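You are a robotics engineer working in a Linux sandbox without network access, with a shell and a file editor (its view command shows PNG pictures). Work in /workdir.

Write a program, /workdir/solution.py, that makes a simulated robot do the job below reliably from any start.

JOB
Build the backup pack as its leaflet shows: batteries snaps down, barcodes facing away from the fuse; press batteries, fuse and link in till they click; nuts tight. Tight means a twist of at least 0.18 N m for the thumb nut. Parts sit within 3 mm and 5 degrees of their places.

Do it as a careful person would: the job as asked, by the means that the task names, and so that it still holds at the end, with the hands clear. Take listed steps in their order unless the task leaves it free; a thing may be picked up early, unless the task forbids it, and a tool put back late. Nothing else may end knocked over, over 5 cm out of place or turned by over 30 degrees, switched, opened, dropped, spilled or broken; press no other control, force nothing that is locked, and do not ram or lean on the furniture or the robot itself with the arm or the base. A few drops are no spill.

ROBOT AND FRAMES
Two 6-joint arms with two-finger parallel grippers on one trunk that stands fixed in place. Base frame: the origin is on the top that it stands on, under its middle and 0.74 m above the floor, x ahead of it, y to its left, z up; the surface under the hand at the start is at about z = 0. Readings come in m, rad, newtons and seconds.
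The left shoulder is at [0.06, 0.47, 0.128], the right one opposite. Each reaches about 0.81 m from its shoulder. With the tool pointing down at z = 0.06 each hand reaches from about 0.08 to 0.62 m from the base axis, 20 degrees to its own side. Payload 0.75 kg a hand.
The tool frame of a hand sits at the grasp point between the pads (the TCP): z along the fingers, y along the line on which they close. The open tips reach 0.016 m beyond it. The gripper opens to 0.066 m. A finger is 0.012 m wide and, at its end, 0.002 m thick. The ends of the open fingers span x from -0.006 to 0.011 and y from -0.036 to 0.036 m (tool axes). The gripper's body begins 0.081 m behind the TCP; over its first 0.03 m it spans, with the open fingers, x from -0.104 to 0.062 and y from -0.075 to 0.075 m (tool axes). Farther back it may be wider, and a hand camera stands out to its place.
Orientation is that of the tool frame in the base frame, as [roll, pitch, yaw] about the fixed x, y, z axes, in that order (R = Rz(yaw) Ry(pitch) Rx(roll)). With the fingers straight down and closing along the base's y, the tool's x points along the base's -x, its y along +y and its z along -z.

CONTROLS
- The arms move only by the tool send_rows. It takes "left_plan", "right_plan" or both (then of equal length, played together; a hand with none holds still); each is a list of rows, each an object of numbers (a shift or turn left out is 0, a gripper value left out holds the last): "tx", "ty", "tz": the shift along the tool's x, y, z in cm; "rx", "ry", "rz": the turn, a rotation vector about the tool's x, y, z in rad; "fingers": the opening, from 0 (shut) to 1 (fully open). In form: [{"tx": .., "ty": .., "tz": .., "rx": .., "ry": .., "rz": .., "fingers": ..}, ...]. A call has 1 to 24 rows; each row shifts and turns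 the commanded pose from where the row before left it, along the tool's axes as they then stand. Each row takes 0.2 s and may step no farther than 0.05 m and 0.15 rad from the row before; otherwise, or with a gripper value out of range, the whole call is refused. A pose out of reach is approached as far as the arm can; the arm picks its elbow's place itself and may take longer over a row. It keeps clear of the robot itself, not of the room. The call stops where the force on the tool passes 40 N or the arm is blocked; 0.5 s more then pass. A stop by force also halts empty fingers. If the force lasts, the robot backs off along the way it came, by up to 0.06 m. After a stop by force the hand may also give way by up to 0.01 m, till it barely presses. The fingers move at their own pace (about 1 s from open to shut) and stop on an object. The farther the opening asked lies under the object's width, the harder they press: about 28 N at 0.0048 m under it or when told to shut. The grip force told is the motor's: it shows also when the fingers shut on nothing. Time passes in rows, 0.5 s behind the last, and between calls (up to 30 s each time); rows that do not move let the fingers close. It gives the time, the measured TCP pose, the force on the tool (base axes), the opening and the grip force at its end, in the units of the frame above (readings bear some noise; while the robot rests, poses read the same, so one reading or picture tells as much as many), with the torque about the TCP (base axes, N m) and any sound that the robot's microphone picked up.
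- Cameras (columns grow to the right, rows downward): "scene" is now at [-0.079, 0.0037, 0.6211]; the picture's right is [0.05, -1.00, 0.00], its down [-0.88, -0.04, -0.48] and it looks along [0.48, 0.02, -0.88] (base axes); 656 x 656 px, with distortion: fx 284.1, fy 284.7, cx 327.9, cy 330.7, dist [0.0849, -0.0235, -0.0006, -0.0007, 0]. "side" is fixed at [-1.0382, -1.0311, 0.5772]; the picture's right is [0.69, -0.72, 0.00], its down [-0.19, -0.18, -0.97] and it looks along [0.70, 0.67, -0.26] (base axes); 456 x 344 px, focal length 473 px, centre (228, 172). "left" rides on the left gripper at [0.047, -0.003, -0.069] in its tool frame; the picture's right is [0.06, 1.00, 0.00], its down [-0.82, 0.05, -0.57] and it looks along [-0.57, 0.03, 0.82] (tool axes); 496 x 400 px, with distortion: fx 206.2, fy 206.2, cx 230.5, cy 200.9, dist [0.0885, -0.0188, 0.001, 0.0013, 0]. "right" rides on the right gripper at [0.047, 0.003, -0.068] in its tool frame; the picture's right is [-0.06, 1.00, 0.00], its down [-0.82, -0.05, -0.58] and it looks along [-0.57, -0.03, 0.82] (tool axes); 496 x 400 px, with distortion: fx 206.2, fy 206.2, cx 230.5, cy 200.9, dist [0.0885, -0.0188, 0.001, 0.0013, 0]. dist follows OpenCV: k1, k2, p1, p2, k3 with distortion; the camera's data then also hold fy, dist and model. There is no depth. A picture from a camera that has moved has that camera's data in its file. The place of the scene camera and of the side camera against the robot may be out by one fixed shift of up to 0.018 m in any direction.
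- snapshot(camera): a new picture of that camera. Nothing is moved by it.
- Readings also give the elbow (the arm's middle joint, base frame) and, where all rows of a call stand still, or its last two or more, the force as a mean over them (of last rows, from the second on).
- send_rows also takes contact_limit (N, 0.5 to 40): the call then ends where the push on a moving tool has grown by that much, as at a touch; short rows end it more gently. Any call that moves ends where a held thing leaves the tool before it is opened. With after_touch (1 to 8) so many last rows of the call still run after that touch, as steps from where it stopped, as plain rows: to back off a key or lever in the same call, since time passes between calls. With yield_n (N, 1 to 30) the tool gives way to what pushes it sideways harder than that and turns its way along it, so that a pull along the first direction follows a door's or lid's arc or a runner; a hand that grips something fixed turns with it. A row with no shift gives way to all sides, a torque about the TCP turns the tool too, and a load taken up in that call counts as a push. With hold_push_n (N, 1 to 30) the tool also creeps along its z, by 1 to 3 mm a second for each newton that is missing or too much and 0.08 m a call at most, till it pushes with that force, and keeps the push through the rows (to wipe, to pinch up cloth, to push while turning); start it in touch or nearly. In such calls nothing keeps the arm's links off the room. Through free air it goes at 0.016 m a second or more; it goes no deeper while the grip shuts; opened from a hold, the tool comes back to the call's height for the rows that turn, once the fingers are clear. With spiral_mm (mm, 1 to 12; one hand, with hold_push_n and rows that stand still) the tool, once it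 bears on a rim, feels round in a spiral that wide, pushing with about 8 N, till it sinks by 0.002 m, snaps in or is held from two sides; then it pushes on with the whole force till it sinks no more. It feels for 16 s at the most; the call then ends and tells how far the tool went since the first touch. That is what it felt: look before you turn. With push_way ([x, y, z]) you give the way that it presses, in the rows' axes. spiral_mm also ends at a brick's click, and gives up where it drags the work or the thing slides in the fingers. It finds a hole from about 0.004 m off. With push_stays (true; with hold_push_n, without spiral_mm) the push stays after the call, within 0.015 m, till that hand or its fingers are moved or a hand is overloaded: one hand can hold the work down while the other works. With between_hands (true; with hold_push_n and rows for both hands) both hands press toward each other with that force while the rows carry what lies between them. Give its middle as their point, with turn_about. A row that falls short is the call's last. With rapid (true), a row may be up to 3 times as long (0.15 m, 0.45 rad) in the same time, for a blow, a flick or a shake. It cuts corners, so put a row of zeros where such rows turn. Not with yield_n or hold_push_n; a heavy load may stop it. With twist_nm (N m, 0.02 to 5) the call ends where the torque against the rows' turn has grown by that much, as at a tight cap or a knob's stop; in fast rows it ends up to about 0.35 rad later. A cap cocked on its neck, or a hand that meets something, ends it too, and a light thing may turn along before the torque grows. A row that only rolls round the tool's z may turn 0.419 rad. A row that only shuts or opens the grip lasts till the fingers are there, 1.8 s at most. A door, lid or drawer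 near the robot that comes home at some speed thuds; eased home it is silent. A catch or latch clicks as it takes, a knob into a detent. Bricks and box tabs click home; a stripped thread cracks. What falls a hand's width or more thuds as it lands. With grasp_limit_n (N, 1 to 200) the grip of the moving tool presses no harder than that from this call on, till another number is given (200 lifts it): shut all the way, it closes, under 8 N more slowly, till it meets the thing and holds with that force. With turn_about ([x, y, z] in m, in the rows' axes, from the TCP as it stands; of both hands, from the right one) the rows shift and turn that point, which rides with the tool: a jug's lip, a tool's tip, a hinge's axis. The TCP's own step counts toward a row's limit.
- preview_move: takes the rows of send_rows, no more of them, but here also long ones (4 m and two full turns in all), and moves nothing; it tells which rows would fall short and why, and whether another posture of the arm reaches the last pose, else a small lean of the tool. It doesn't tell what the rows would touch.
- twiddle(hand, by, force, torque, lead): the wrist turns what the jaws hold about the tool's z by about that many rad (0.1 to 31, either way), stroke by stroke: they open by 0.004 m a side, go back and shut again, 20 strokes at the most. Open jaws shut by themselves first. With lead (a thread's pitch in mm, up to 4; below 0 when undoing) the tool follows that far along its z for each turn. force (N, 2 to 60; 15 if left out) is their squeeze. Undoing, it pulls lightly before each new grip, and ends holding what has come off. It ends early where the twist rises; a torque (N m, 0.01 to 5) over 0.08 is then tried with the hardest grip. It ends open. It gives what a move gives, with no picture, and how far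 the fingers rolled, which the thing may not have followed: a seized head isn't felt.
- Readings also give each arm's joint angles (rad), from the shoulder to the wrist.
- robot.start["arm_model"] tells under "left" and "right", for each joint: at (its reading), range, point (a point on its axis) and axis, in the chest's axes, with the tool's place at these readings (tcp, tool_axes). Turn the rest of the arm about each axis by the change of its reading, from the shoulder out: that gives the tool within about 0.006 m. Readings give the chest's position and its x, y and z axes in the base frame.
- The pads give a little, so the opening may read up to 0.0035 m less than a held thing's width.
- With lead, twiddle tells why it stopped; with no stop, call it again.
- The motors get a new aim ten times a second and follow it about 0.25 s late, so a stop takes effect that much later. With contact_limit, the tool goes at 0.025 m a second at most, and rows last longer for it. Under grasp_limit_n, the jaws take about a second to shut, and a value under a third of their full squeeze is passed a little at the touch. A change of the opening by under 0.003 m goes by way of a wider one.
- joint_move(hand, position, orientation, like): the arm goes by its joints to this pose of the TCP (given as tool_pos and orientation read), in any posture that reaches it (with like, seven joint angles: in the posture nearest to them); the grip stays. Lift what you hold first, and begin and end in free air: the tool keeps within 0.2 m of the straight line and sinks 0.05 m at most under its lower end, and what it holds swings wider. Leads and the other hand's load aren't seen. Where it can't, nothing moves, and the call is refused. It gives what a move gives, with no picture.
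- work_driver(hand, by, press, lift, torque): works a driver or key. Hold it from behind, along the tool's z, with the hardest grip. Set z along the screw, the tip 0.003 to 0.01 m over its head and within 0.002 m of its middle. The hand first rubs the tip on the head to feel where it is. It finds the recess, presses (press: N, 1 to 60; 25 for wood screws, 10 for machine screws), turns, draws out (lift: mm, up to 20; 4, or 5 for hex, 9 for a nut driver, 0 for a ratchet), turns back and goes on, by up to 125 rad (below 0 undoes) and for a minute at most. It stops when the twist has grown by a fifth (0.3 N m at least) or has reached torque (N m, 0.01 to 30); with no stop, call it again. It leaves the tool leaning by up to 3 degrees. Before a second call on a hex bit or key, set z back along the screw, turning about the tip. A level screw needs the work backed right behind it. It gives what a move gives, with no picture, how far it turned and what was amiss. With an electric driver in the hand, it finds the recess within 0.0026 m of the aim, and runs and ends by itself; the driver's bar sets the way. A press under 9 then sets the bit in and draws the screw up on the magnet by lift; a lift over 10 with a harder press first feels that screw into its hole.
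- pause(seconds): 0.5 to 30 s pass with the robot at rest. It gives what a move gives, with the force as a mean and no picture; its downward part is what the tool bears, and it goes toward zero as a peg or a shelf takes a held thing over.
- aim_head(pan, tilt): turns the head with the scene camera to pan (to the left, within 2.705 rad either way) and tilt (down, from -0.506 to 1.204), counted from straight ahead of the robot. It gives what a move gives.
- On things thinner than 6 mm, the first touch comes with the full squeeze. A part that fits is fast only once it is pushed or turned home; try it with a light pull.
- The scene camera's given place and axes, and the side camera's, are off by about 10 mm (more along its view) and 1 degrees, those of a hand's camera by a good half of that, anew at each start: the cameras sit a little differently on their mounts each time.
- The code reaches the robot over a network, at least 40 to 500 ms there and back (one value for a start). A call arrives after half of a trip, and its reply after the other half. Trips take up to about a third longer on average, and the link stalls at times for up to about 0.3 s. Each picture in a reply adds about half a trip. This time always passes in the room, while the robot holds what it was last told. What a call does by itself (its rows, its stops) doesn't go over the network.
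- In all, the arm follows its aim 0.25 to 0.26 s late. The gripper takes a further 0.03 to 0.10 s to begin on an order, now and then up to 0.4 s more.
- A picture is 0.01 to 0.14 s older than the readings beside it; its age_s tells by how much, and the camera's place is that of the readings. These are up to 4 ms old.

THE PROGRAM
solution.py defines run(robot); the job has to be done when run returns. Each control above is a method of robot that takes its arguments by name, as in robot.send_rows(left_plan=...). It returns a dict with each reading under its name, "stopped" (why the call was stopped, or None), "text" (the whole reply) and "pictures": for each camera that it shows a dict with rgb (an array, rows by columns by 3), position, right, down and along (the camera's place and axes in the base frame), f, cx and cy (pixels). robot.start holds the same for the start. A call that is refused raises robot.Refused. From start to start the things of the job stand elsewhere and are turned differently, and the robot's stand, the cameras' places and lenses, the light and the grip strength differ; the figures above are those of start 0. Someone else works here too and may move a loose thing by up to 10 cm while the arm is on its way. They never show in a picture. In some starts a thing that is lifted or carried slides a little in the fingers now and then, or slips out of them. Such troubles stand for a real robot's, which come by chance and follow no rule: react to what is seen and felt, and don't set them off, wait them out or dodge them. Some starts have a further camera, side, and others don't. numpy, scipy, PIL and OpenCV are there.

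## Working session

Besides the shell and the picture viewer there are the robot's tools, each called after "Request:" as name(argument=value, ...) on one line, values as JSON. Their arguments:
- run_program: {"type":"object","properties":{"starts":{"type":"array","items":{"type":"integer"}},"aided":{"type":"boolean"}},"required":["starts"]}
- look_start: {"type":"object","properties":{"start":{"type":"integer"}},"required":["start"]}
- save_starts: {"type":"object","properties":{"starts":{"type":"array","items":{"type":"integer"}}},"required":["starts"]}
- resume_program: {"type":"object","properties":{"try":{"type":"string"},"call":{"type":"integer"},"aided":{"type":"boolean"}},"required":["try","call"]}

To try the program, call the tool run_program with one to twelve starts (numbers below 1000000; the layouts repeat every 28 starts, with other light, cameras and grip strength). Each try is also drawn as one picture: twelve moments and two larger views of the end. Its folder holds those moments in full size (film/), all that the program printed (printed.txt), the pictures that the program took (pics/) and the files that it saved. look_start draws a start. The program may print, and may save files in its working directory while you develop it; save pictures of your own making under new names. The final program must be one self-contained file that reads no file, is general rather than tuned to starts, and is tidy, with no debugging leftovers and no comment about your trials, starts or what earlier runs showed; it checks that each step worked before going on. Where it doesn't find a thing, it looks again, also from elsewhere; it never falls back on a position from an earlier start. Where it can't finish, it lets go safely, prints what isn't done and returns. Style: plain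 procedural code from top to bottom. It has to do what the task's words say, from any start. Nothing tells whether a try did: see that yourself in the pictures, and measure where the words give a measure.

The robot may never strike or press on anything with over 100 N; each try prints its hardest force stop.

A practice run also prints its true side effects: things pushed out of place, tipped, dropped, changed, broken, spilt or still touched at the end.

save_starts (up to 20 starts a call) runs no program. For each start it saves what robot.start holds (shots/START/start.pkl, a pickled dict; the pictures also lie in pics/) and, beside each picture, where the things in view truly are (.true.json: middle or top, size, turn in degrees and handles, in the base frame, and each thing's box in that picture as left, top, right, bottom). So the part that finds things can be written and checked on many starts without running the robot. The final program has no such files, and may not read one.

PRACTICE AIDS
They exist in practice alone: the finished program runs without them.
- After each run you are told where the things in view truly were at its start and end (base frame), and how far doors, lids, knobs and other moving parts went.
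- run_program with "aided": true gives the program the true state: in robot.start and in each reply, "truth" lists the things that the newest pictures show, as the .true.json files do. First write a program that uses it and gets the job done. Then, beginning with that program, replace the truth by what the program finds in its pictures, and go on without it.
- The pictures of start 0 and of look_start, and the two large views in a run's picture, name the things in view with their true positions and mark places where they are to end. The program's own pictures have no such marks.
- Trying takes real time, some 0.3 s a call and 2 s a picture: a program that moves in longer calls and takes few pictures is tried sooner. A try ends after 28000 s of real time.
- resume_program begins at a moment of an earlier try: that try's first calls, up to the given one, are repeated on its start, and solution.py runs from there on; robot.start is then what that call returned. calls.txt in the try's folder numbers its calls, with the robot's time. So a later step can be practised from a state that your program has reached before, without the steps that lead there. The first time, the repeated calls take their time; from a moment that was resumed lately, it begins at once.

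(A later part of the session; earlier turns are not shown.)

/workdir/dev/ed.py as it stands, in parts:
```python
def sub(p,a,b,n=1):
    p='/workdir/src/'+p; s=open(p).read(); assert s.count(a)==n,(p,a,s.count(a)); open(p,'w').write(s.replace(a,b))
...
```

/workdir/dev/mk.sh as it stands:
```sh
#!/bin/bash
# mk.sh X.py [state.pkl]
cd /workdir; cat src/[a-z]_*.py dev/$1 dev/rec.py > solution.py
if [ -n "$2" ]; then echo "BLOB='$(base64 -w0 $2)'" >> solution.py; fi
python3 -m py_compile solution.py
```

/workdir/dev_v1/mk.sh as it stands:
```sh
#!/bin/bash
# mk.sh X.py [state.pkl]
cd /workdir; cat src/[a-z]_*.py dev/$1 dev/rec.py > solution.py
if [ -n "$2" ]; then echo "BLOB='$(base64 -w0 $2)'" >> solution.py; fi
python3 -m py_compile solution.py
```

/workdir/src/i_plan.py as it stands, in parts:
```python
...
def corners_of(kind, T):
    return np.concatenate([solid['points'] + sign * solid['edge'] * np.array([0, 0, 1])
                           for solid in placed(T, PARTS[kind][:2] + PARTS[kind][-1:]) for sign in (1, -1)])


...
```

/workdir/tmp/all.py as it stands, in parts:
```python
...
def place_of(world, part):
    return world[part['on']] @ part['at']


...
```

```bash
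cd /workdir; cat src/k_job.py; cat dev/drop.py dev/none.py dev/rec.py
```

```text
# ---------------------------------------------------------------- finding things

# Where the search for each stand begins.
SEARCH_FROM = {'base': (0.16, 0.0), 'battery board': (0.16, 0.28), 'parts board': (0.16, -0.24), 'leaflet': (0.3, 0.05)}


def survey(robot, world):
    """Parks the hands and finds the stands with the scene camera. Returns its picture, set right on the map."""
    for arm in world['arms']:
        park(arm, world)
    view = scene_view(robot)
    for stand, (x, y) in SEARCH_FROM.items():
        before = world['surveyed'].get(stand, pose((x, y, 0), (0, 0, -90 * DEG)))
        found = find_stand(view, world, stand, before, 0.13)
        if found is None:
            found = find_stand(scene_view(robot), world, stand, before, 0.25)
        if found is None and stand not in world:
            raise Trouble(f'the {stand} is not in sight')
        if found is not None and (stand not in world or np.any(np.abs(gap(before, found)) > spread(5, 5, 5, 2, 2, 2))):
            world[stand] = found @ inv(before) @ world.get(stand, before)
            world['surveyed'][stand] = found
            for arm in world['arms']:
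                arm['fixes'] = [fix for fix in arm['fixes'] if fix['stand'] != stand]
    solids = placed(inv(world['base']), surroundings(world, stands=WORK_STANDS))
    T = search(view, world['base'], solids, spread(15, 15, 15, 1.5, 1.5, 1.5), radius=0.012, yaws=(0,))[0]
    log('scene', gap(world['base'], T) / spread(1, 1, 1, 1, 1, 1), view=view, T=T, solids=solids)
    view['camera'] = world['base'] @ inv(T) @ view['camera']
    return view


def look_from(arm, world, stand, goal, in_front=()):
    """A picture from a high pose, and whether the stand in it has shown where the camera truly is."""
    take_turn(arm, world)
    travel(arm, world, goal, FULL_OPENING)
    view = hand_view(arm)
    view['held'] = [dict(solid, colour='held') for solid in in_front]
    sure = sight_stand(arm, view, world, stand)
    return dict(view, held=[]), sure


def nearest_stand(world, spot):
    return min(WORK_STANDS, key=lambda stand: clearance(spot[None] * [1, 1, 0], placed(world[stand], STANDS[stand][:1]), 1.0)[0])


def examine(world, part, spot, guess=None):
    """Looks at a spot from several sides for a lost part. Returns whether it was found."""
    stand, kind = nearest_stand(world, spot), part['kind']
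    arm, goals = viewpoints(world, world['arms'], spot, 4)
    looks = [look_from(arm, world, stand, goal, [] if guess is None else placed(guess, PARTS[kind]))
             for goal in sorted(goals, key=lambda T: inverse(arm['hand'], T)[5])]
    views = [view for view, sure in looks if sure] or [view for view, _ in looks[:1]]
    T = locate(views, kind, surroundings(world), spot, guess)
    if T is None:
        return False
    if kind in ROUND:
        upright = abs(T[2, 2]) > 0.995
        T = T @ about(2, -yaw_of(inv(world[stand]) @ T) * T[2, 2] if upright else -np.arctan2(T[2, 0], T[2, 1]))
    part.update(on=stand, at=inv(world[stand]) @ T, votes=0)
    for view in views:
        check_barcode(view, world, part)
    log('FOUND', kind, stand, (T @ MIDDLES[kind])[:3, 3] / MM, T[:3, 2], truth_of(arm, part))
    return True


def new_spots(view, world, part, tried):
    """Places in a picture where a lost part may lie, the nearest to where it was lost first."""
    spots = [spot for _, spot in patches(view, part['kind'], surroundings(world))]
    spots = [spot for spot in spots if np.linalg.norm((spot - part['near'])[:2]) < 0.4
             and all(np.linalg.norm(spot - other) > 0.025 for other in tried)]
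    log('spots', [(spot / MM).round() for spot in spots], view=view)
    return sorted(spots, key=lambda spot: np.linalg.norm(spot - part['near']))[:3]


def find_part(robot, world, part):
    """Looks for a lost part with the scene camera, then all over with the hands' cameras. Returns whether found."""
    view = survey(robot, world)
    for guess in plate_poses(view, surroundings(world), part['near']) if part['kind'] == 'plate' else []:
        if examine(world, part, (guess @ MIDDLES['plate'])[:3, 3], guess):
            return True
    over = [part['near'] * [1, 1, 0]] + [(world[stand] @ at(x, y))[:3, 3] for stand in WORK_STANDS
                                         for x in (-80, 80) for y in (-70, 70)]
    over.sort(key=lambda spot: np.linalg.norm(spot - part['near']))
    tried = []
    while True:
        for spot in new_spots(view, world, part, tried):
            tried.append(spot)
            if examine(world, part, spot):
                return True
        goals = []
        while over and not goals:
            stand = nearest_stand(world, over[0])
            arm, goals = viewpoints(world, world['arms'], over.pop(0), 1)
        if not goals:
            print(f"the {part['kind']} is nowhere to be seen")
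            return False
        view = look_from(arm, world, stand, goals[0])[0]


def map_neighbours(view, world, counts):
    """Sets the things round the base right on the map, where a hand's picture shows more of them than any before."""
    for stand in counts:
        solids = solids_of(world, stand)
        others = surroundings(world, stands=[other for other in WORK_STANDS if other != stand])
        T, share, count = search(view, world[stand], solids, spread(10, 10, 0.3, 0.1, 0.1, 2), others, 0.02, (-2, 0, 2))
        log('map', stand, share, count, gap(world[stand], T) / spread(1, 1, 1, 1, 1, 1), view=view, T=T, solids=solids, others=others)
        if share > 0.5 and count > counts[stand]:
            world[stand], counts[stand] = pose(T[:3, 3] * [1, 1, 0], (0, 0, yaw_of(T))), count


def get_to_know(world):
    """Lets each hand's camera see the stands that it works on."""
    left, right = world['arms']
    counts = {stand: 50 for stand in STANDS if stand != 'base'}
    for arm, stand, x in ((right, 'base', 40), (right, 'base', 130), (right, 'parts board', 0),
                          (left, 'base', -30), (left, 'base', -130)):
        for goal in viewpoints(world, [arm], (world[stand] @ at(x, 0, 30))[:3, 3], 3)[1]:
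            view, sure = look_from(arm, world, stand, goal)
            if sure and stand == 'base':
                map_neighbours(view, world, counts)
            if sure:
                break


def read_barcode(world, battery):
    """Looks at a battery till it is clear where its barcode is; reads those beside it too."""
    stand, T = battery['on'], place_of(world, battery)
    arm, goals = viewpoints(world, world['arms'], (T @ MIDDLES['battery'])[:3, 3], 8)
    for goal in [goal for goal in goals if abs(faces_camera(goal @ arm['mount'], T)) > 0.28][:4]:
        view, sure = look_from(arm, world, stand, goal)
        for part in world['parts']:
            if sure and part['on'] == stand and part['kind'] == 'battery' and part['votes'] == 0:
                if sight_part(view, world, part, NEAR_ITS_PLACE):
                    check_barcode(view, world, part)
        if battery['votes']:
            return
    lose(world, battery, 'does not show its barcode')


# ---------------------------------------------------------------- the job

ATTEMPTS = 12


def in_seat(world, part, seat):
    """Whether a part stands in its seat, though perhaps not fully home."""
    D = inv(world['base'] @ seat) @ place_of(world, part)
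    rim, depth = RIMS[part['kind']]
    return (np.hypot(*D[:2, 3]) < 0.003 and D[2, 3] < rim - depth / 2 and D[2, 2] > 0.97
            and (part['kind'] in ROUND or D[0, 0] > 0.97 or (part['kind'] != 'battery' and D[0, 0] < -0.97)))


def carry_once(world, part, seat):
    """Takes a part one carry nearer to its seat. Returns whether it is in it now, fast and as it should be."""
    kind = part['kind']
    if kind == 'battery' and part['votes'] == 0:
        read_barcode(world, part)
    choice = plan(world, world['arms'], part, seat)
    if choice is None:
        lose(world, part, 'lies where neither hand can take it')
    arm, grasp, place = choice
    take_turn(arm, world)
    begun = place['seat'] and in_seat(world, part, seat) and not part['jammed']
    pick(arm, world, part, grasp)
    arm['heard'] = ''
    if begun:
        goal = world['base'] @ place['at'] @ inv(part['at'])
    else:
        part.update(clicked=False, jammed=False)
        move(arm, backed(tool(arm), 0.022), stride=0.008, push=0)
        injected(arm, world, part, place)
        if not place['seat']:
            put_down(arm, world, place)
            return False
        goal = enter(arm, world, place)
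    if kind == 'nut':
        screw_down(arm, world, place)
        return True
    (lay_on if kind == 'plate' else press_home)(arm, world, place, goal)
    view = hand_view(arm)
    if not (sight_stand(arm, view, world, 'base') and sight_part(view, world, part, spread(1, 1, 0.3, 1, 1, 1.5))):
        lose(world, part, 'is not seen in its place')
    log('SEATED', kind, gap(place['at'], part['at']) / spread(1, 1, 1, 1, 1, 1), truth_of(arm, part))
    return check_barcode(view, world, part) and in_seat(world, part, seat)


def free_hand(arm, world):
    """Puts down what a hand holds, on the rest that is easiest to get to."""
    part = arm['held']
    room = room_of(world)
    rests = rests_for(world, part, room['solids'], False) + rests_for(world, part, room['solids'], True)
    goals = np.array([world[rest['stand']] @ rest['at'] @ inv(part['at']) for rest in rests])
    costs = hand_costs(arm, goals, np.full(len(goals), part['opening']), room, load=0.008)
    for k in np.argsort(costs)[:3]:
        try:
            if arm['held'] and np.isfinite(costs[k]):
                put_down(arm, world, rests[k])
        except Trouble as trouble:
            print(trouble)
    if arm['held']:
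        travel(arm, world, in_the_open(arm, world, tool(arm)))
        send(arm, rows_through(arm, [raised(arm['aim'], -0.11)]), contact_limit=6)
        arm['held'] = None
        part.update(on=None, near=tool(arm)[:3, 3])
        grip(arm, part['opening'])


def fit_part(robot, world, part, seat):
    """Gets a part into its seat, looking again and beginning anew after each mishap. Returns whether it is there."""
    for _ in range(ATTEMPTS):
        try:
            for arm in world['arms']:
                if arm['held']:
                    survey(robot, world)
                    free_hand(arm, world)
            if part['on'] is None and not find_part(robot, world, part):
                break
            if carry_once(world, part, seat):
                return True
        except (Trouble, robot.Refused) as trouble:
            print(trouble)
            log('TROUBLE', trouble)
            if part['trying']:
                part['failures'].append(part['trying'])
                part['trying'] = None
    return False


def steps_of(world):
    """The leaflet's steps: what goes where on the base."""
    seats = ([('battery', at(x, y, DECK)) for x, y in SOCKETS] + [('clamp plate', at(0, STUDS[0][1], PLATE_SEAT))]
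             + [('thumb nut', at(x, y, NUT_SEAT)) for x, y in STUDS]
             + [('fuse', at(*FUSE_SOCKET, DECK)), ('link', at(*LINK_SOCKET, DECK))])
    return [(name, part, seat) for part, (name, seat) in zip(world['parts'], seats)]


def get_ready(robot, world):
    survey(robot, world)
    for arm in world['arms']:
        calibrate(arm)
    get_to_know(world)


def new_world(robot):
    return dict(arms=[new_arm(robot, hand) for hand in ('left', 'right')], surveyed={},
                parts=[dict(kind=kind, on=stand, at=T, trying=None, failures=[], votes=0, clicked=False, jammed=False)
                       for stand in STOCK for kind, T in STOCK[stand]])


def finish(world, steps):
    for arm in world['arms']:
        try:
            if arm['held']:
                free_hand(arm, world)
        except Trouble as trouble:
            print(trouble)
        park(arm, world)
    print('Not done: ' + ', '.join(name for name, *_ in steps) if steps else 'The backup pack is built.')


def run(robot):
    world = new_world(robot)
    steps = steps_of(world)
    try:
        get_ready(robot, world)
        checkpoint(world, 'ready')
        while steps and fit_part(robot, world, *steps[0][1:]):
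            steps.pop(0)
            checkpoint(world, 'step%d' % (11 - len(steps)))
    except Trouble as trouble:
        print(trouble)
    finish(world, steps)

# ---- experiment: lets go of parts on their way, to try the recovery ----
_RNG = None
_P = dict(battery=0.6, plate=0.7, nut=0.8, fuse=0.8, link=0.8)
def injected(arm, world, part, place):
    global _RNG
    if _RNG is None: _RNG = np.random.default_rng(int(abs(world['base'][0, 3]) * 1e7) + _SEED)
    if part.get('dropped', 0) >= 1 or _RNG.random() > _P[part['kind']]:
        part['dropped'] = 1
        return
    part['dropped'] = 1
    goal = world[place['stand']] @ place['at'] @ inv(part['at'])
    up = highest(arm, world, tool(arm))
    goals = route(arm, world, up, highest(arm, world, goal))
    line = as_true(arm['fix'], line_through(arm, goals + [raised(goal, 0.03)], 0.01))
    k = int(_RNG.random() * len(line))
    move(arm, *line[:k + 1][::-3][::-1])
    arm['held'] = None
    part.update(on=None, near=tool(arm)[:3, 3])
    log('INJECTED', part['kind'], k, len(line), tool(arm)[:3, 3] / MM)
    grip(arm, part['opening'])
    raise Trouble('injected drop')

def run(robot):
    world = new_world(robot)
    steps = steps_of(world)
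    get_ready(robot, world)
    checkpoint(world, 'ready')
    bad = []
    for n, step in enumerate(steps):
        if not fit_part(robot, world, *step[1:]):
            bad.append(step); log('GAVE UP', step[0])
            if step[0] == 'clamp plate': break
            step[1]['on'] = None
        checkpoint(world, 'step%d' % (n + 1))
    finish(world, bad)
_SEED = 0



# ---- development only: record every call ----
import pickle as _pk, os as _os, time as _time
np.set_printoptions(precision=2, suppress=True, linewidth=200)
_N = [0]
if 'injected' not in globals():
    def injected(*a): pass
def log_reply(arm, reply):
    arm['reply'] = reply; arm['force'] = np.array(reply[arm['hand'] + '_contact_force'])
def checkpoint(world, name):
    keep = [(a.pop('robot'), a.pop('reply')) for a in world['arms']]
    _pk.dump(world, open('state_%s.pkl' % name.replace(' ', '_'), 'wb'))
    for a, (r, p) in zip(world['arms'], keep): a.update(robot=r, reply=p)
    log('CHECKPOINT', name, 'cpu %.0f' % _time.process_time())
def restore(robot, blob):
    import base64
    world = _pk.loads(base64.b64decode(blob))
    for a in world['arms']:
        a['robot'] = robot; a['reply'] = robot.start
        if a['hand'] + '_tool_pos' in robot.start: take_reading(a, robot.start)
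    return world
_view_of = view_of
def view_of(picture, width=None):
    v = _view_of(picture, width); v['shot'] = picture.get('shot'); return v
def log(*a, view=None, T=None, solids=None, others=()):
    tag = ''
    if view is not None:
        _N[0] += 1; tag = '[%03d]' % _N[0]
        REC.note('view', n=_N[0], what=a, T=T, solids=_pk.dumps(solids), others=_pk.dumps(others), width=view['width'], hidden=np.packbits(view['hidden']), camera=view['camera'], held=_pk.dumps(view['held']), shot=view['shot'])
    print('%4d %6.1f' % (REC.n, REC.clock), tag, *[round(float(x), 3) if isinstance(x, (float, np.floating)) else x for x in a], file=REC.out, flush=True)
def truth_of(arm, part):
    name = dict(battery='backup battery', plate='clamp plate', nut='thumb nut', fuse='fuse carrier', link='link plug')[part['kind']]
    c = [t for t in REC.truth if t['name'] == name]
    if not c: return ''
    t = min(c, key=lambda t: np.linalg.norm(np.array(t['centre']) - arm['read'][:3, 3]) - 0.2 * (t['tilt'] > 20))
    return 'TRUE %s yaw %s tilt %s foot %.0f' % (t['centre'], t['yaw'], t['tilt'], t['foot_top_z'][0] * 1000)
class _Rec:
    def __init__(s, robot):
        s._r = robot; s.start = robot.start; s.Refused = robot.Refused; s.log = [('start', {}, s._pack(robot.start))]; s.n = 0; s.clock = 0; s.shots = 0; s.truth = []
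        s.out = open('log.txt', 'w')
    def _pack(s, r):
        r = dict(r); pics = {}
        for c, p in r.get('pictures', {}).items():
            p = dict(p); p['png'] = cv2.imencode('.jpg', p.pop('rgb'), [cv2.IMWRITE_JPEG_QUALITY, 97, cv2.IMWRITE_JPEG_SAMPLING_FACTOR, cv2.IMWRITE_JPEG_SAMPLING_FACTOR_444])[1]; pics[c] = p
        r['pictures'] = pics
        return r
    def note(s, kind, **kw):
        s.log.append(('note', dict(kw, kind=kind), {}))
    def __getattr__(s, n):
        def f(**kw):
            r = getattr(s._r, n)(**kw); s.n += 1; s.clock = r.get('clock', s.clock); s.truth = r.get('truth') or s.truth
            if n == 'snapshot':
                s.shots += 1
                for p in r['pictures'].values(): p['shot'] = s.shots
            s.log.append((n, kw, s._pack(r)))
            extra = [l for l in r['text'].split('\n') if not l.startswith(('clock', 'left_', 'right_', 'chest', 'head pan', 'taken', 'left joints', 'right joints'))]
            if extra or r.get('stopped'): print('%4d %6.1f   >' % (s.n, s.clock), n, extra, file=s.out, flush=True)
            return r
        return f
_run = run
REC = None
def run(robot):
    global REC
    REC = _Rec(robot)
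    try:
        _run(REC)
    finally:
        _pk.dump(REC.log, open('log.pkl', 'wb'))
```

```bash
cd /workdir; cat dev/t1.py dev/tools.py dev/ed.py dev/ov.py; dev/mk.sh none.py && echo ok; ls runs/031_start6 | head -40
```

```text
from tools import *
import tools
def true_world(s):
    world=fresh_world(); st=pickle.load(open(f'/workdir/shots/{s}/start.pkl','rb')); tr={}
    for f in glob.glob(f'/workdir/shots/{s}/pics/*.true.json'): tr.update({t['name']:t for t in json.load(open(f))['things']})
    view=view_of(st['pictures']['scene'])
    ROUGH={'base': (0.16, 0.0), 'battery board': (0.16, 0.28), 'parts board': (0.16, -0.24),'leaflet':(0.29,0.05)}
    off=None
    for stand,(x,y) in ROUGH.items():
        t=tr.get(NAMES[stand])
        if t is None or off is None: T=find_stand(view,world,stand,pose((x,y,0),(0,0,-90*DEG)),0.13)
        if t is not None:
            W=pose((*t['centre'][:2],0),(0,0,t['yaw']*DEG))@at(0,-96.5*(stand=='leaflet'))
            if off is None: off=W@inv(T)
        else: W=off@T
        world[stand]=W
    for p in world['parts']: p['failures']=[]
    return world
def worlds():
    f='/workdir/tmp/worlds.pkl'
    if not os.path.exists(f): pickle.dump([true_world(s) for s in range(28)],open(f,'wb'))
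    return pickle.load(open(f,'rb'))
def fake_arms(shift=(0,0,0)):
    return [dict(hand=h,fix=dict(shift=np.array(shift,float),skew=np.eye(3)),fixes=[]) for h in('left','right')]
def steps(world):
    P=world['parts']
    return [(p,at(*s,DECK)) for p,s in zip(P[:6],SOCKETS)]+[(P[6],at(0,20,PLATE_SEAT)),(P[7],at(*STUDS[0],NUT_SEAT)),(P[8],at(*STUDS[1],NUT_SEAT)),(P[9],at(*FUSE_SOCKET,DECK)),(P[10],at(*LINK_SOCKET,DECK))]
def simulate(world,arms,part,seat):
    o=[]
    for k in range(6):
        r=plan(world,arms,part,seat)
        if r is None: o.append('NONE'); break
        arm,g,pl=r
        o.append('%s%d/%d:%d,%d'%(arm['hand'][0],g['width']/MM,round((g['opening']-g['width'])/MM),round(lean_of(place_of(world,part)@g['at'])/DEG),round(lean_of(pl['at']@g['at'])/DEG)))
        part.update(on=pl['stand'],at=pl['at'])
        if pl['seat']: break
    part.update(on='base',at=seat)
    return '>'.join(o)
if __name__=='__main__':
    print({k:len(g['at']) for k,g in GRASPS.items()})
    rng=np.random.default_rng(0)
    for s,world in enumerate(worlds()):
        t0=time.time(); arms=fake_arms()
        for p in world['parts'][:6]: p['at']=p['at']@at(yaw=180*rng.integers(2))
        print(s,' '.join(simulate(world,arms,p,seat) for p,seat in steps(world)),'%.0fs'%(time.time()-t0),flush=True)
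import pickle,numpy as np,cv2,glob,sys,json,time,os
sys.path.insert(0,'/workdir/dev')
from mont import mont
np.set_printoptions(precision=2,suppress=True,linewidth=200)
def load(run):
    a,_,b=str(run).partition('_'); f=sorted(glob.glob(f'/workdir/runs/{int(a):03d}_start{b or "*"}/log.pkl'))[0]
    return pickle.load(open(f,'rb'))
def unpack(p):
    p=dict(p); p['rgb']=cv2.imdecode(p.pop('png'),1); return p
def src(names='abcdefghijklmn'):
    return '\n'.join(open(f).read() for n in names for f in sorted(glob.glob(f'/workdir/src/{n}_*.py')))
exec(compile(src(),'/workdir/tmp/all.py','exec')); open('/workdir/tmp/all.py','w').write(src())
VERBOSE=[False]
def log(*a,**k):
    if VERBOSE[0]: print(*[round(float(x),3) if isinstance(x,(float,np.floating)) else x for x in a])
def log_reply(*a): pass
def checkpoint(*a): pass
def draw(view,items,s=2,gam=0.7,rot=None,crop=None):
    """items: (T, solids, others, colour)"""
    i=np.clip(view['rgb'][:,:,::-1]*0.5,0,1)**gam*255
    i=cv2.resize(i.astype(np.uint8),None,fx=s,fy=s,interpolation=cv2.INTER_CUBIC)
    for T,so,ot,c in items:
        m=outline(view,T,so,ot)
        if len(m['points'])==0: continue
        for u,v in (pixels_of(view,T,m['points'])+0.5)*s-0.5: cv2.circle(i,(int(round(u*8)),int(round(v*8))),6,c,-1,cv2.LINE_AA,3)
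    if crop is not None: i=i[int(crop[1]*s):int(crop[3]*s),int(crop[0]*s):int(crop[2]*s)]
    return cv2.rotate(i,cv2.ROTATE_180) if (view['width'] is not None if rot is None else rot) else i
def noted(run):
    L=load(run); out={}; pic=None; pics={}
    for n,kw,r in L[1:]:
        if n=='snapshot': pic=list(r['pictures'].values())[0]; pics[len(pics)+1]=pic; truth=r.get('truth')
        if n=='note' and kw['kind']=='view': out[kw['n']]=(pics[kw['shot']] if kw.get('shot') else pic,kw,truth)
    return out
def un(x): return pickle.loads(x) if isinstance(x,bytes) else x
def view_n(N,n):
    pic,kw,_=N[n]; v=view_of(unpack(pic),kw['width']); v['hidden']=np.unpackbits(kw['hidden'])[:v['hidden'].size].reshape(v['hidden'].shape)
    if 'camera' in kw: v['camera']=kw['camera']; v['held']=un(kw['held'])
    return v,kw['T'],un(kw['solids']),un(kw['others'])
def fresh_world():
    return dict(parts=[dict(kind=kind, on=stand, at=T) for stand in STOCK for kind, T in STOCK[stand]])
NAMES={'base':'backup pack base','battery board':'battery board','parts board':'clamp board','leaflet':'backup pack leaflet'}
def sub(p,a,b,n=1):
    p='/workdir/src/'+p; s=open(p).read(); assert s.count(a)==n,(p,a,s.count(a)); open(p,'w').write(s.replace(a,b))
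def between(p,a,b,new):
    p='/workdir/src/'+p; s=open(p).read(); i=s.index(a); j=s.index(b,i) if b else len(s); open(p,'w').write(s[:i]+new+s[j:])
"""ov.py run n1+n2 ... : overlays into tmp/m.png"""
from tools import *
N=noted(sys.argv[1]); ims=[]; s=float(os.environ.get('S',1.0)); crop=eval(os.environ.get('CROP','None'))
for a in sys.argv[2:]:
    items=[]
    for n,c in zip(a.split('+'),[(0,255,0),(255,0,255),(0,255,255),(255,255,0)]):
        v,T,so,ot=view_n(N,int(n))
        if T is not None and not os.environ.get('RAW'): items.append((T,so,ot,c))
    ims.append(draw(v,items,s=s,crop=crop))
mont(ims,'/workdir/tmp/m.png',int(os.environ.get('C',min(len(ims),2 if len(ims)==4 else 3))),sys.argv[2:])
ok
calls.txt
film
film.png
log.pkl
log.txt
pics
printed.txt
solution.py
state_ready.pkl
state_step1.pkl
state_step10.pkl
state_step11.pkl
state_step2.pkl
state_step3.pkl
state_step4.pkl
state_step5.pkl
state_step6.pkl
state_step7.pkl
state_step8.pkl
state_step9.pkl
```

```bash
cd /workdir/dev; timeout 560 python3 t1.py 2>&1 | cut -c1-260
```

```text
{'battery': 3168, 'plate': 258, 'nut': 2600, 'fuse': 2016, 'link': 2592}
0 l26/10:0,0 l26/10:0,0 l26/10:0,0 l26/10:0,0 l16/10:23,23 l26/10:0,0 r59/6:0,0 r27/10:0,0 r27/10:8,8>l27/10:0,0 r13/10:0,0 r22/10:0,0 40s
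1 l26/10:0,0 l26/10:8,8 l26/10:0,0 l26/10:0,0 l16/10:15,15 l26/10:0,0 r59/6:0,0 r27/10:0,0 r27/10:23,23>l27/10:0,0 r13/10:0,0 r22/10:0,0 36s
2 l26/10:0,0 l26/10:0,0 l26/10:0,0 l26/10:0,0 l16/10:7,8 l26/10:0,0 r59/6:0,0 r27/10:0,0 r27/10:23,23>l27/10:0,0 r13/10:0,0 r22/10:0,0 35s
3 l26/10:0,0 l26/10:8,8 l26/10:0,0 l26/10:0,0 l16/10:15,15 l26/10:0,0 r59/6:0,0 r27/10:0,0 r27/10:8,8>l27/10:0,0 r32/10:0,0 r22/10:0,0 36s
4 l26/10:0,0 l26/10:0,0 l26/10:0,0 l26/10:0,0 l16/10:15,15 l26/10:0,0 r59/6:0,0 r27/10:0,0 r27/10:8,8>l27/10:0,0 r13/10:0,0 r22/10:0,0 38s
5 l26/10:0,0 l16/10:8,8 l26/10:0,0 l26/10:0,0 l16/10:15,15 l26/10:0,0 r59/6:0,0 r27/10:0,0 r27/10:0,0 r32/10:0,0 r22/10:0,0 18s
6 l26/10:0,0 l26/10:8,8 l16/10:8,8 l26/10:0,0 l16/10:15,15 l26/10:8,8 r59/6:0,0 r27/10:0,0 r27/10:0,0 r13/10:0,0 r22/10:0,0 18s
7 l26/10:0,0 l26/10:8,8 l16/10:8,8 l26/10:8,8 l16/10:23,23>l26/10:0,0 l26/10:8,8 r59/6:0,0 r27/10:0,0 r27/10:15,15>r27/10:0,0 r32/10:0,0 r22/10:0,0 48s
8 l26/10:0,0 l26/10:0,0 l16/10:8,8 l26/10:0,0 l16/10:8,8 l26/10:8,8 r59/6:0,0 r27/10:0,0 r27/10:23,23>l27/10:0,0 r13/10:0,0 r22/10:0,0 42s
9 l26/10:0,0 l26/10:0,0 l26/10:0,0 l26/10:0,0 l16/10:15,15 l26/10:0,0 r59/6:0,0 r27/10:0,0 r27/10:23,23>l27/10:0,0 r13/10:8,8 r22/10:0,0 35s
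10 l26/10:0,0 l26/10:0,0 l26/10:0,0 l26/10:0,0 l16/10:8,8 l26/10:0,0 r59/6:0,0 r27/10:0,0 r27/10:8,8>l27/10:0,0 r13/10:8,8 r22/10:0,0 40s
11 l26/10:0,0 l16/10:8,8 l26/10:0,0 l26/10:8,8 l16/10:15,15 l26/10:0,0 r59/6:0,0 r27/10:0,0 r27/10:0,0>l27/10:0,0 r13/10:15,15 r22/10:0,0 34s
12 l26/10:0,0 l26/10:8,8 l26/10:0,0 l26/10:8,8 l16/10:23,23 l26/10:0,0 r59/6:0,0 r27/10:0,0 r27/10:15,15>l27/10:0,0 r13/10:0,0 r22/10:0,0 44s
13 l26/10:0,0 l26/10:8,8 l26/10:0,0 l26/10:0,0 l16/10:15,15 l26/10:0,0 r59/6:0,0 r27/10:0,0 r27/10:15,15>l27/10:0,0 r32/10:0,0 r22/10:0,0 35s
14 l26/10:0,0 l26/10:0,0 l26/10:0,0 l26/10:0,0 l16/10:7,8 l26/10:0,0 r59/6:0,0 r27/10:0,0 r27/10:15,15>r27/10:0,0 r32/10:0,0 r22/10:0,0 38s
```

Request:
run_program(starts=[20,11,26,2], aided=true)

```text
start 20: the program crashed; ended at 0 s after 0 calls; force stops 0; side effects: none; picture: runs/032_start20/film.png
truly, at the start (base frame, m): backup pack base middle [0.15, 0.049, 0.043], turned -98.0 degrees; clamp plate middle [0.167, -0.241, 0.028], turned -88.0 degrees; backup battery middle [0.194, 0.366, 0.032], turned -92.0 degrees; backup battery middle [0.192, 0.306, 0.032], turned 88.0 degrees; backup battery middle [0.189, 0.246, 0.032], turned -92.0 degrees; backup battery middle [0.139, 0.368, 0.032], turned 88.0 degrees; backup battery middle [0.137, 0.308, 0.032], turned -92.0 degrees; backup battery middle [0.134, 0.248, 0.032], turned -92.0 degrees; thumb nut middle [0.103, -0.273, 0.016], turned 92.0 degrees; thumb nut middle [0.104, -0.32, 0.016], turned 92.0 degrees; fuse carrier middle [0.1, -0.173, 0.025], turned -88.0 degrees; link plug middle [0.101, -0.225, 0.027], turned 92.0 degrees; teal t-shirt middle [0.365, -0.481, 0.011], its own corners (two of the hem, then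 the upper outer ends) [[0.485, -0.457, 0.013], [0.483, -0.522, 0.009], [0.397, -0.551, 0.009], [0.398, -0.408, 0.011]], the middle of its top edge [0.49, -0.478, 0.008], 28% lying open; yellow t-shirt middle [0.315, 0.519, 0.011], its own corners (two of the hem, then the upper outer ends) [[0.435, 0.543, 0.013], [0.433, 0.478, 0.009], [0.347, 0.449, 0.009], [0.348, 0.592, 0.011]], the middle of its top edge [0.44, 0.522, 0.008], 27% lying open; box leaflet middle [0.621, -0.412, 0.133], turned -90.0 degrees; battery board middle [0.157, 0.308, 0.011], turned -92.0 degrees
truly, at the end (base frame, m): backup pack base middle [0.15, 0.049, 0.043], turned -98.0 degrees; clamp plate middle [0.167, -0.241, 0.028], turned -88.0 degrees; backup battery middle [0.194, 0.366, 0.032], turned -92.0 degrees; backup battery middle [0.192, 0.306, 0.032], turned 88.0 degrees; backup battery middle [0.189, 0.246, 0.032], turned -92.0 degrees; backup battery middle [0.139, 0.368, 0.032], turned 88.0 degrees; backup battery middle [0.137, 0.308, 0.032], turned -92.0 degrees; backup battery middle [0.134, 0.248, 0.032], turned -92.0 degrees; thumb nut middle [0.103, -0.273, 0.016], turned 92.0 degrees; thumb nut middle [0.104, -0.32, 0.016], turned 92.0 degrees; fuse carrier middle [0.1, -0.173, 0.025], turned -88.0 degrees; link plug middle [0.101, -0.225, 0.027], turned 92.0 degrees; teal t-shirt middle [0.365, -0.481, 0.011], its own corners (two of the hem, then the upper outer ends) [[0.485, -0.457, 0.013], [0.483, -0.522, 0.009], [0.397, -0.551, 0.009], [0.398, -0.408, 0.011]], the middle of its top edge [0.49, -0.478, 0.008], 28% lying open; yellow t-shirt middle [0.315, 0.519, 0.011], its own corners (two of the hem, then the upper outer ends) [[0.435, 0.543, 0.013], [0.433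, 0.478, 0.009], [0.347, 0.449, 0.009], [0.348, 0.592, 0.011]], the middle of its top edge [0.44, 0.522, 0.008], 27% lying open; box leaflet middle [0.621, -0.412, 0.133], turned -90.0 degrees; battery board middle [0.157, 0.308, 0.011], turned -92.0 degrees
Traceback (most recent call last):
  File "solution.py", line 1995, in run
    _run(REC)
    ~~~~^^^^^
  File "solution.py", line 1920, in run
    get_ready(robot, world)
    ~~~~~~~~~^^^^^^^^^^^^^^
  File "solution.py", line 1893, in get_ready
    survey(robot, world)
    ~~~~~~^^^^^^^^^^^^^^
  File "solution.py", line 1666, in survey
    park(arm, world)
    ~~~~^^^^^^^^^^^^
  File "solution.py", line 1412, in park
    travel(arm, world, rest)
    ~~~~~~^^^^^^^^^^^^^^^^^^
  File "solution.py", line 1394, in travel
    up = highest(arm, world, tool(arm))
  File "solution.py", line 1363, in highest
    top = aloft(T, clear_height(world), corners_of(part['kind'], T @ part['at'])[:, 2].min() if part else 1.0)
                   ~~~~~~~~~~~~^^^^^^^
  File "solution.py", line 1213, in clear_height
    tops = [corners_of(part['kind'], place_of(world, part))[:, 2].max() if part['on'] else 0.113
                                     ~~~~~~~~^^^^^^^^^^^^^
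  File "solution.py", line 972, in place_of
    return world[part['on']] @ part['at']
           ~~~~~^^^^^^^^^^^^
KeyError: 'battery board'

start 11: the program crashed; ended at 0 s after 0 calls; force stops 0; side effects: none; picture: runs/032_start11/film.png
truly, at the start (base frame, m): backup pack base middle [0.165, 0.055, 0.043], turned -93.0 degrees; clamp plate middle [0.172, -0.235, 0.028], turned -90.0 degrees; backup battery middle [0.184, 0.366, 0.032], turned -85.0 degrees; backup battery middle [0.19, 0.306, 0.032], turned 95.0 degrees; backup battery middle [0.195, 0.247, 0.032], turned -85.0 degrees; backup battery middle [0.129, 0.361, 0.032], turned 95.0 degrees; backup battery middle [0.135, 0.301, 0.032], turned -85.0 degrees; backup battery middle [0.141, 0.242, 0.032], turned -85.0 degrees; thumb nut middle [0.107, -0.266, 0.016], turned 90.0 degrees; thumb nut middle [0.108, -0.313, 0.016], turned 90.0 degrees; fuse carrier middle [0.106, -0.166, 0.025], turned -90.0 degrees; link plug middle [0.107, -0.218, 0.027], turned 90.0 degrees; teal t-shirt middle [0.365, -0.481, 0.011], its own corners (two of the hem, then the upper outer ends) [[0.485, -0.457, 0.013], [0.483, -0.522, 0.009], [0.397, -0.551, 0.009], [0.398, -0.408, 0.011]], the middle of its top edge [0.49, -0.478, 0.008], 28% lying open; yellow t-shirt middle [0.315, 0.519, 0.011], its own corners (two of the hem, then the upper outer ends) [[0.435, 0.543, 0.013], [0.433, 0.478, 0.009], [0.347, 0.449, 0.009], [0.348, 0.592, 0.011]], the middle of its top edge [0.44, 0.522, 0.008], 27% lying open; box leaflet middle [0.621, -0.412, 0.133], turned -90.0 degrees; battery board middle [0.155, 0.303, 0.011], turned -85.0 degrees
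truly, at the end (base frame, m): backup pack base middle [0.165, 0.055, 0.043], turned -93.0 degrees; clamp plate middle [0.172, -0.235, 0.028], turned -90.0 degrees; backup battery middle [0.184, 0.366, 0.032], turned -85.0 degrees; backup battery middle [0.19, 0.306, 0.032], turned 95.0 degrees; backup battery middle [0.195, 0.247, 0.032], turned -85.0 degrees; backup battery middle [0.129, 0.361, 0.032], turned 95.0 degrees; backup battery middle [0.135, 0.301, 0.032], turned -85.0 degrees; backup battery middle [0.141, 0.242, 0.032], turned -85.0 degrees; thumb nut middle [0.107, -0.266, 0.016], turned 90.0 degrees; thumb nut middle [0.108, -0.313, 0.016], turned 90.0 degrees; fuse carrier middle [0.106, -0.166, 0.025], turned -90.0 degrees; link plug middle [0.107, -0.218, 0.027], turned 90.0 degrees; teal t-shirt middle [0.365, -0.481, 0.011], its own corners (two of the hem, then the upper outer ends) [[0.485, -0.457, 0.013], [0.483, -0.522, 0.009], [0.397, -0.551, 0.009], [0.398, -0.408, 0.011]], the middle of its top edge [0.49, -0.478, 0.008], 28% lying open; yellow t-shirt middle [0.315, 0.519, 0.011], its own corners (two of the hem, then the upper outer ends) [[0.435, 0.543, 0.013], [0.433, 0.478, 0.009], [0.347, 0.449, 0.009], [0.348, 0.592, 0.011]], the middle of its top edge [0.44, 0.522, 0.008], 27% lying open; box leaflet middle [0.621, -0.412, 0.133], turned -90.0 degrees; battery board middle [0.155, 0.303, 0.011], turned -85.0 degrees
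Traceback (most recent call last):
  File "solution.py", line 1995, in run
    _run(REC)
    ~~~~^^^^^
  File "solution.py", line 1920, in run
    get_ready(robot, world)
    ~~~~~~~~~^^^^^^^^^^^^^^
  File "solution.py", line 1893, in get_ready
    survey(robot, world)
    ~~~~~~^^^^^^^^^^^^^^
  File "solution.py", line 1666, in survey
    park(arm, world)
    ~~~~^^^^^^^^^^^^
  File "solution.py", line 1412, in park
    travel(arm, world, rest)
    ~~~~~~^^^^^^^^^^^^^^^^^^
  File "solution.py", line 1394, in travel
    up = highest(arm, world, tool(arm))
  File "solution.py", line 1363, in highest
    top = aloft(T, clear_height(world), corners_of(part['kind'], T @ part['at'])[:, 2].min() if part else 1.0)
                   ~~~~~~~~~~~~^^^^^^^
  File "solution.py", line 1213, in clear_height
    tops = [corners_of(part['kind'], place_of(world, part))[:, 2].max() if part['on'] else 0.113
                                     ~~~~~~~~^^^^^^^^^^^^^
  File "solution.py", line 972, in place_of
    return world[part['on']] @ part['at']
           ~~~~~^^^^^^^^^^^^
KeyError: 'battery board'

start 26: the program crashed; ended at 0 s after 0 calls; force stops 0; side effects: none; picture: runs/032_start26/film.png
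truly, at the start (base frame, m): backup pack base middle [0.163, 0.036, 0.043], turned -94.0 degrees; clamp plate middle [0.145, -0.237, 0.028], turned -92.0 degrees; backup battery middle [0.186, 0.364, 0.032], turned -85.0 degrees; backup battery middle [0.192, 0.305, 0.032], turned 95.0 degrees; backup battery middle [0.197, 0.245, 0.032], turned -85.0 degrees; backup battery middle [0.132, 0.359, 0.032], turned 95.0 degrees; backup battery middle [0.137, 0.3, 0.032], turned -85.0 degrees; backup battery middle [0.142, 0.24, 0.032], turned -85.0 degrees; thumb nut middle [0.078, -0.265, 0.016], turned 88.0 degrees; thumb nut middle [0.077, -0.312, 0.016], turned 88.0 degrees; fuse carrier middle [0.082, -0.165, 0.025], turned -92.0 degrees; link plug middle [0.08, -0.217, 0.027], turned 88.0 degrees; teal t-shirt middle [0.365, -0.481, 0.011], its own corners (two of the hem, then the upper outer ends) [[0.485, -0.457, 0.013], [0.483, -0.522, 0.009], [0.397, -0.551, 0.009], [0.398, -0.408, 0.011]], the middle of its top edge [0.49, -0.478, 0.008], 28% lying open; box leaflet middle [0.621, -0.412, 0.133], turned -90.0 degrees; yellow t-shirt middle [0.315, 0.519, 0.011], its own corners (two of the hem, then the upper outer ends) [[0.435, 0.543, 0.013], [0.433, 0.478, 0.009], [0.347, 0.449, 0.009], [0.348, 0.592, 0.011]], the middle of its top edge [0.44, 0.522, 0.008], 27% lying open; battery board middle [0.157, 0.301, 0.011], turned -85.0 degrees
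truly, at the end (base frame, m): backup pack base middle [0.163, 0.036, 0.043], turned -94.0 degrees; clamp plate middle [0.145, -0.237, 0.028], turned -92.0 degrees; backup battery middle [0.186, 0.364, 0.032], turned -85.0 degrees; backup battery middle [0.192, 0.305, 0.032], turned 95.0 degrees; backup battery middle [0.197, 0.245, 0.032], turned -85.0 degrees; backup battery middle [0.132, 0.359, 0.032], turned 95.0 degrees; backup battery middle [0.137, 0.3, 0.032], turned -85.0 degrees; backup battery middle [0.142, 0.24, 0.032], turned -85.0 degrees; thumb nut middle [0.078, -0.265, 0.016], turned 88.0 degrees; thumb nut middle [0.077, -0.312, 0.016], turned 88.0 degrees; fuse carrier middle [0.082, -0.165, 0.025], turned -92.0 degrees; link plug middle [0.08, -0.217, 0.027], turned 88.0 degrees; teal t-shirt middle [0.365, -0.481, 0.011], its own corners (two of the hem, then the upper outer ends) [[0.485, -0.457, 0.013], [0.483, -0.522, 0.009], [0.397, -0.551, 0.009], [0.398, -0.408, 0.011]], the middle of its top edge [0.49, -0.478, 0.008], 28% lying open; box leaflet middle [0.621, -0.412, 0.133], turned -90.0 degrees; yellow t-shirt middle [0.315, 0.519, 0.011], its own corners (two of the hem, then the upper outer ends) [[0.435, 0.543, 0.013], [0.433, 0.478, 0.009], [0.347, 0.449, 0.009], [0.348, 0.592, 0.011]], the middle of its top edge [0.44, 0.522, 0.008], 27% lying open; battery board middle [0.157, 0.301, 0.011], turned -85.0 degrees
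Traceback (most recent call last):
  File "solution.py", line 1995, in run
    _run(REC)
    ~~~~^^^^^
  File "solution.py", line 1920, in run
    get_ready(robot, world)
    ~~~~~~~~~^^^^^^^^^^^^^^
  File "solution.py", line 1893, in get_ready
    survey(robot, world)
    ~~~~~~^^^^^^^^^^^^^^
  File "solution.py", line 1666, in survey
    park(arm, world)
    ~~~~^^^^^^^^^^^^
  File "solution.py", line 1412, in park
    travel(arm, world, rest)
    ~~~~~~^^^^^^^^^^^^^^^^^^
  File "solution.py", line 1394, in travel
    up = highest(arm, world, tool(arm))
  File "solution.py", line 1363, in highest
    top = aloft(T, clear_height(world), corners_of(part['kind'], T @ part['at'])[:, 2].min() if part else 1.0)
                   ~~~~~~~~~~~~^^^^^^^
  File "solution.py", line 1213, in clear_height
    tops = [corners_of(part['kind'], place_of(world, part))[:, 2].max() if part['on'] else 0.113
                                     ~~~~~~~~^^^^^^^^^^^^^
  File "solution.py", line 972, in place_of
    return world[part['on']] @ part['at']
           ~~~~~^^^^^^^^^^^^
KeyError: 'battery board'

start 2: the program crashed; ended at 0 s after 0 calls; force stops 0; side effects: none; picture: runs/032_start2/film.png
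truly, at the start (base frame, m): backup pack base middle [0.185, 0.026, 0.043], turned -80.0 degrees; clamp plate middle [0.149, -0.248, 0.028], turned -94.0 degrees; backup battery middle [0.196, 0.332, 0.032], turned -96.0 degrees; backup battery middle [0.19, 0.272, 0.032], turned 84.0 degrees; backup battery middle [0.184, 0.213, 0.032], turned -96.0 degrees; backup battery middle [0.141, 0.338, 0.032], turned 84.0 degrees; backup battery middle [0.135, 0.278, 0.032], turned -96.0 degrees; backup battery middle [0.129, 0.218, 0.032], turned -96.0 degrees; thumb nut middle [0.082, -0.273, 0.016], turned 86.0 degrees; thumb nut middle [0.079, -0.32, 0.016], turned 86.0 degrees; fuse carrier middle [0.089, -0.174, 0.025], turned -94.0 degrees; link plug middle [0.086, -0.225, 0.027], turned 86.0 degrees; backup pack leaflet middle [0.401, -0.002, 0.133], turned -92.0 degrees; yellow t-shirt middle [0.315, 0.519, 0.011], its own corners (two of the hem, then the upper outer ends) [[0.435, 0.543, 0.013], [0.433, 0.478, 0.009], [0.347, 0.449, 0.009], [0.348, 0.592, 0.011]], the middle of its top edge [0.44, 0.522, 0.008], 27% lying open; vacuum head leaflet middle [0.621, 0.02, 0.133], turned -90.0 degrees; clamp board middle [0.116, -0.246, 0.009], turned -94.0 degrees
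truly, at the end (base frame, m): backup pack base middle [0.185, 0.026, 0.043], turned -80.0 degrees; clamp plate middle [0.149, -0.248, 0.028], turned -94.0 degrees; backup battery middle [0.196, 0.332, 0.032], turned -96.0 degrees; backup battery middle [0.19, 0.272, 0.032], turned 84.0 degrees; backup battery middle [0.184, 0.213, 0.032], turned -96.0 degrees; backup battery middle [0.141, 0.338, 0.032], turned 84.0 degrees; backup battery middle [0.135, 0.278, 0.032], turned -96.0 degrees; backup battery middle [0.129, 0.218, 0.032], turned -96.0 degrees; thumb nut middle [0.082, -0.273, 0.016], turned 86.0 degrees; thumb nut middle [0.079, -0.32, 0.016], turned 86.0 degrees; fuse carrier middle [0.089, -0.174, 0.025], turned -94.0 degrees; link plug middle [0.086, -0.225, 0.027], turned 86.0 degrees; backup pack leaflet middle [0.401, -0.002, 0.133], turned -92.0 degrees; yellow t-shirt middle [0.315, 0.519, 0.011], its own corners (two of the hem, then the upper outer ends) [[0.435, 0.543, 0.013], [0.433, 0.478, 0.009], [0.347, 0.449, 0.009], [0.348, 0.592, 0.011]], the middle of its top edge [0.44, 0.522, 0.008], 27% lying open; vacuum head leaflet middle [0.621, 0.02, 0.133], turned -90.0 degrees; clamp board middle [0.116, -0.246, 0.009], turned -94.0 degrees
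Traceback (most recent call last):
  File "solution.py", line 1995, in run
    _run(REC)
    ~~~~^^^^^
  File "solution.py", line 1920, in run
    get_ready(robot, world)
    ~~~~~~~~~^^^^^^^^^^^^^^
  File "solution.py", line 1893, in get_ready
    survey(robot, world)
    ~~~~~~^^^^^^^^^^^^^^
  File "solution.py", line 1666, in survey
    park(arm, world)
    ~~~~^^^^^^^^^^^^
  File "solution.py", line 1412, in park
    travel(arm, world, rest)
    ~~~~~~^^^^^^^^^^^^^^^^^^
  File "solution.py", line 1394, in travel
    up = highest(arm, world, tool(arm))
  File "solution.py", line 1363, in highest
    top = aloft(T, clear_height(world), corners_of(part['kind'], T @ part['at'])[:, 2].min() if part else 1.0)
                   ~~~~~~~~~~~~^^^^^^^
  File "solution.py", line 1213, in clear_height
    tops = [corners_of(part['kind'], place_of(world, part))[:, 2].max() if part['on'] else 0.113
                                     ~~~~~~~~^^^^^^^^^^^^^
  File "solution.py", line 972, in place_of
    return world[part['on']] @ part['at']
           ~~~~~^^^^^^^^^^^^
KeyError: 'battery board'
```

```bash
cd /workdir/dev; python3 - <<'E'
from ed import *
sub('i_plan.py',"corners_of(part['kind'], place_of(world, part))[:, 2].max() if part['on'] else 0.113","corners_of(part['kind'], part['at'])[:, 2].max() if part['on'] else 0.113")
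E
cd ..; dev/mk.sh none.py
```

```text
(no output)
```

Request:
run_program(starts=[20], aided=true)

```text
start 20: the program ran to its end; ended at 785 s after 393 calls; force stops 0; side effects: none; picture: runs/033_start20/film.png
truly, at the start (base frame, m): backup pack base middle [0.15, 0.049, 0.043], turned -98.0 degrees; clamp plate middle [0.167, -0.241, 0.028], turned -88.0 degrees; backup battery middle [0.194, 0.366, 0.032], turned -92.0 degrees; backup battery middle [0.192, 0.306, 0.032], turned 88.0 degrees; backup battery middle [0.189, 0.246, 0.032], turned -92.0 degrees; backup battery middle [0.139, 0.368, 0.032], turned 88.0 degrees; backup battery middle [0.137, 0.308, 0.032], turned -92.0 degrees; backup battery middle [0.134, 0.248, 0.032], turned -92.0 degrees; thumb nut middle [0.103, -0.273, 0.016], turned 92.0 degrees; thumb nut middle [0.104, -0.32, 0.016], turned 92.0 degrees; fuse carrier middle [0.1, -0.173, 0.025], turned -88.0 degrees; link plug middle [0.101, -0.225, 0.027], turned 92.0 degrees; teal t-shirt middle [0.365, -0.481, 0.011], its own corners (two of the hem, then the upper outer ends) [[0.485, -0.457, 0.013], [0.483, -0.522, 0.009], [0.397, -0.551, 0.009], [0.398, -0.408, 0.011]], the middle of its top edge [0.49, -0.478, 0.008], 28% lying open; yellow t-shirt middle [0.315, 0.519, 0.011], its own corners (two of the hem, then the upper outer ends) [[0.435, 0.543, 0.013], [0.433, 0.478, 0.009], [0.347, 0.449, 0.009], [0.348, 0.592, 0.011]], the middle of its top edge [0.44, 0.522, 0.008], 27% lying open; box leaflet middle [0.621, -0.412, 0.133], turned -90.0 degrees; battery board middle [0.157, 0.308, 0.011], turned -92.0 degrees
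truly, at the end (base frame, m): backup pack base middle [0.15, 0.049, 0.043], turned -98.0 degrees; clamp plate middle [0.17, 0.046, 0.081], turned -98.0 degrees; backup battery middle [0.197, 0.087, 0.045], turned -98.0 degrees; backup battery middle [0.191, 0.043, 0.045], turned -98.0 degrees; backup battery middle [0.185, -0.001, 0.045], turned -98.0 degrees; backup battery middle [0.155, 0.092, 0.045], turned -98.0 degrees; backup battery middle [0.149, 0.049, 0.045], turned -98.0 degrees; backup battery middle [0.143, 0.005, 0.045], turned -98.0 degrees; thumb nut middle [0.159, -0.035, 0.082], turned -38.0 degrees; thumb nut middle [0.181, 0.127, 0.082], turned -171.0 degrees; fuse carrier middle [0.107, 0.095, 0.038], turned -98.0 degrees; link plug middle [0.096, 0.016, 0.039], turned 101.0 degrees; battery board middle [0.157, 0.308, 0.011], turned -92.0 degrees; clamp board middle [0.134, -0.242, 0.009], turned -88.0 degrees; teal t-shirt middle [0.365, -0.481, 0.011], its own corners (two of the hem, then the upper outer ends) [[0.485, -0.457, 0.013], [0.483, -0.522, 0.009], [0.397, -0.551, 0.009], [0.398, -0.408, 0.011]], the middle of its top edge [0.49, -0.478, 0.008], 28% lying open; yellow t-shirt middle [0.315, 0.519, 0.011], its own corners (two of the hem, then the upper outer ends) [[0.435, 0.543, 0.013], [0.433, 0.478, 0.009], [0.347, 0.449, 0.009], [0.348, 0.592, 0.011]], the middle of its top edge [0.44, 0.522, 0.008], 27% lying open
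The backup pack is built.
```

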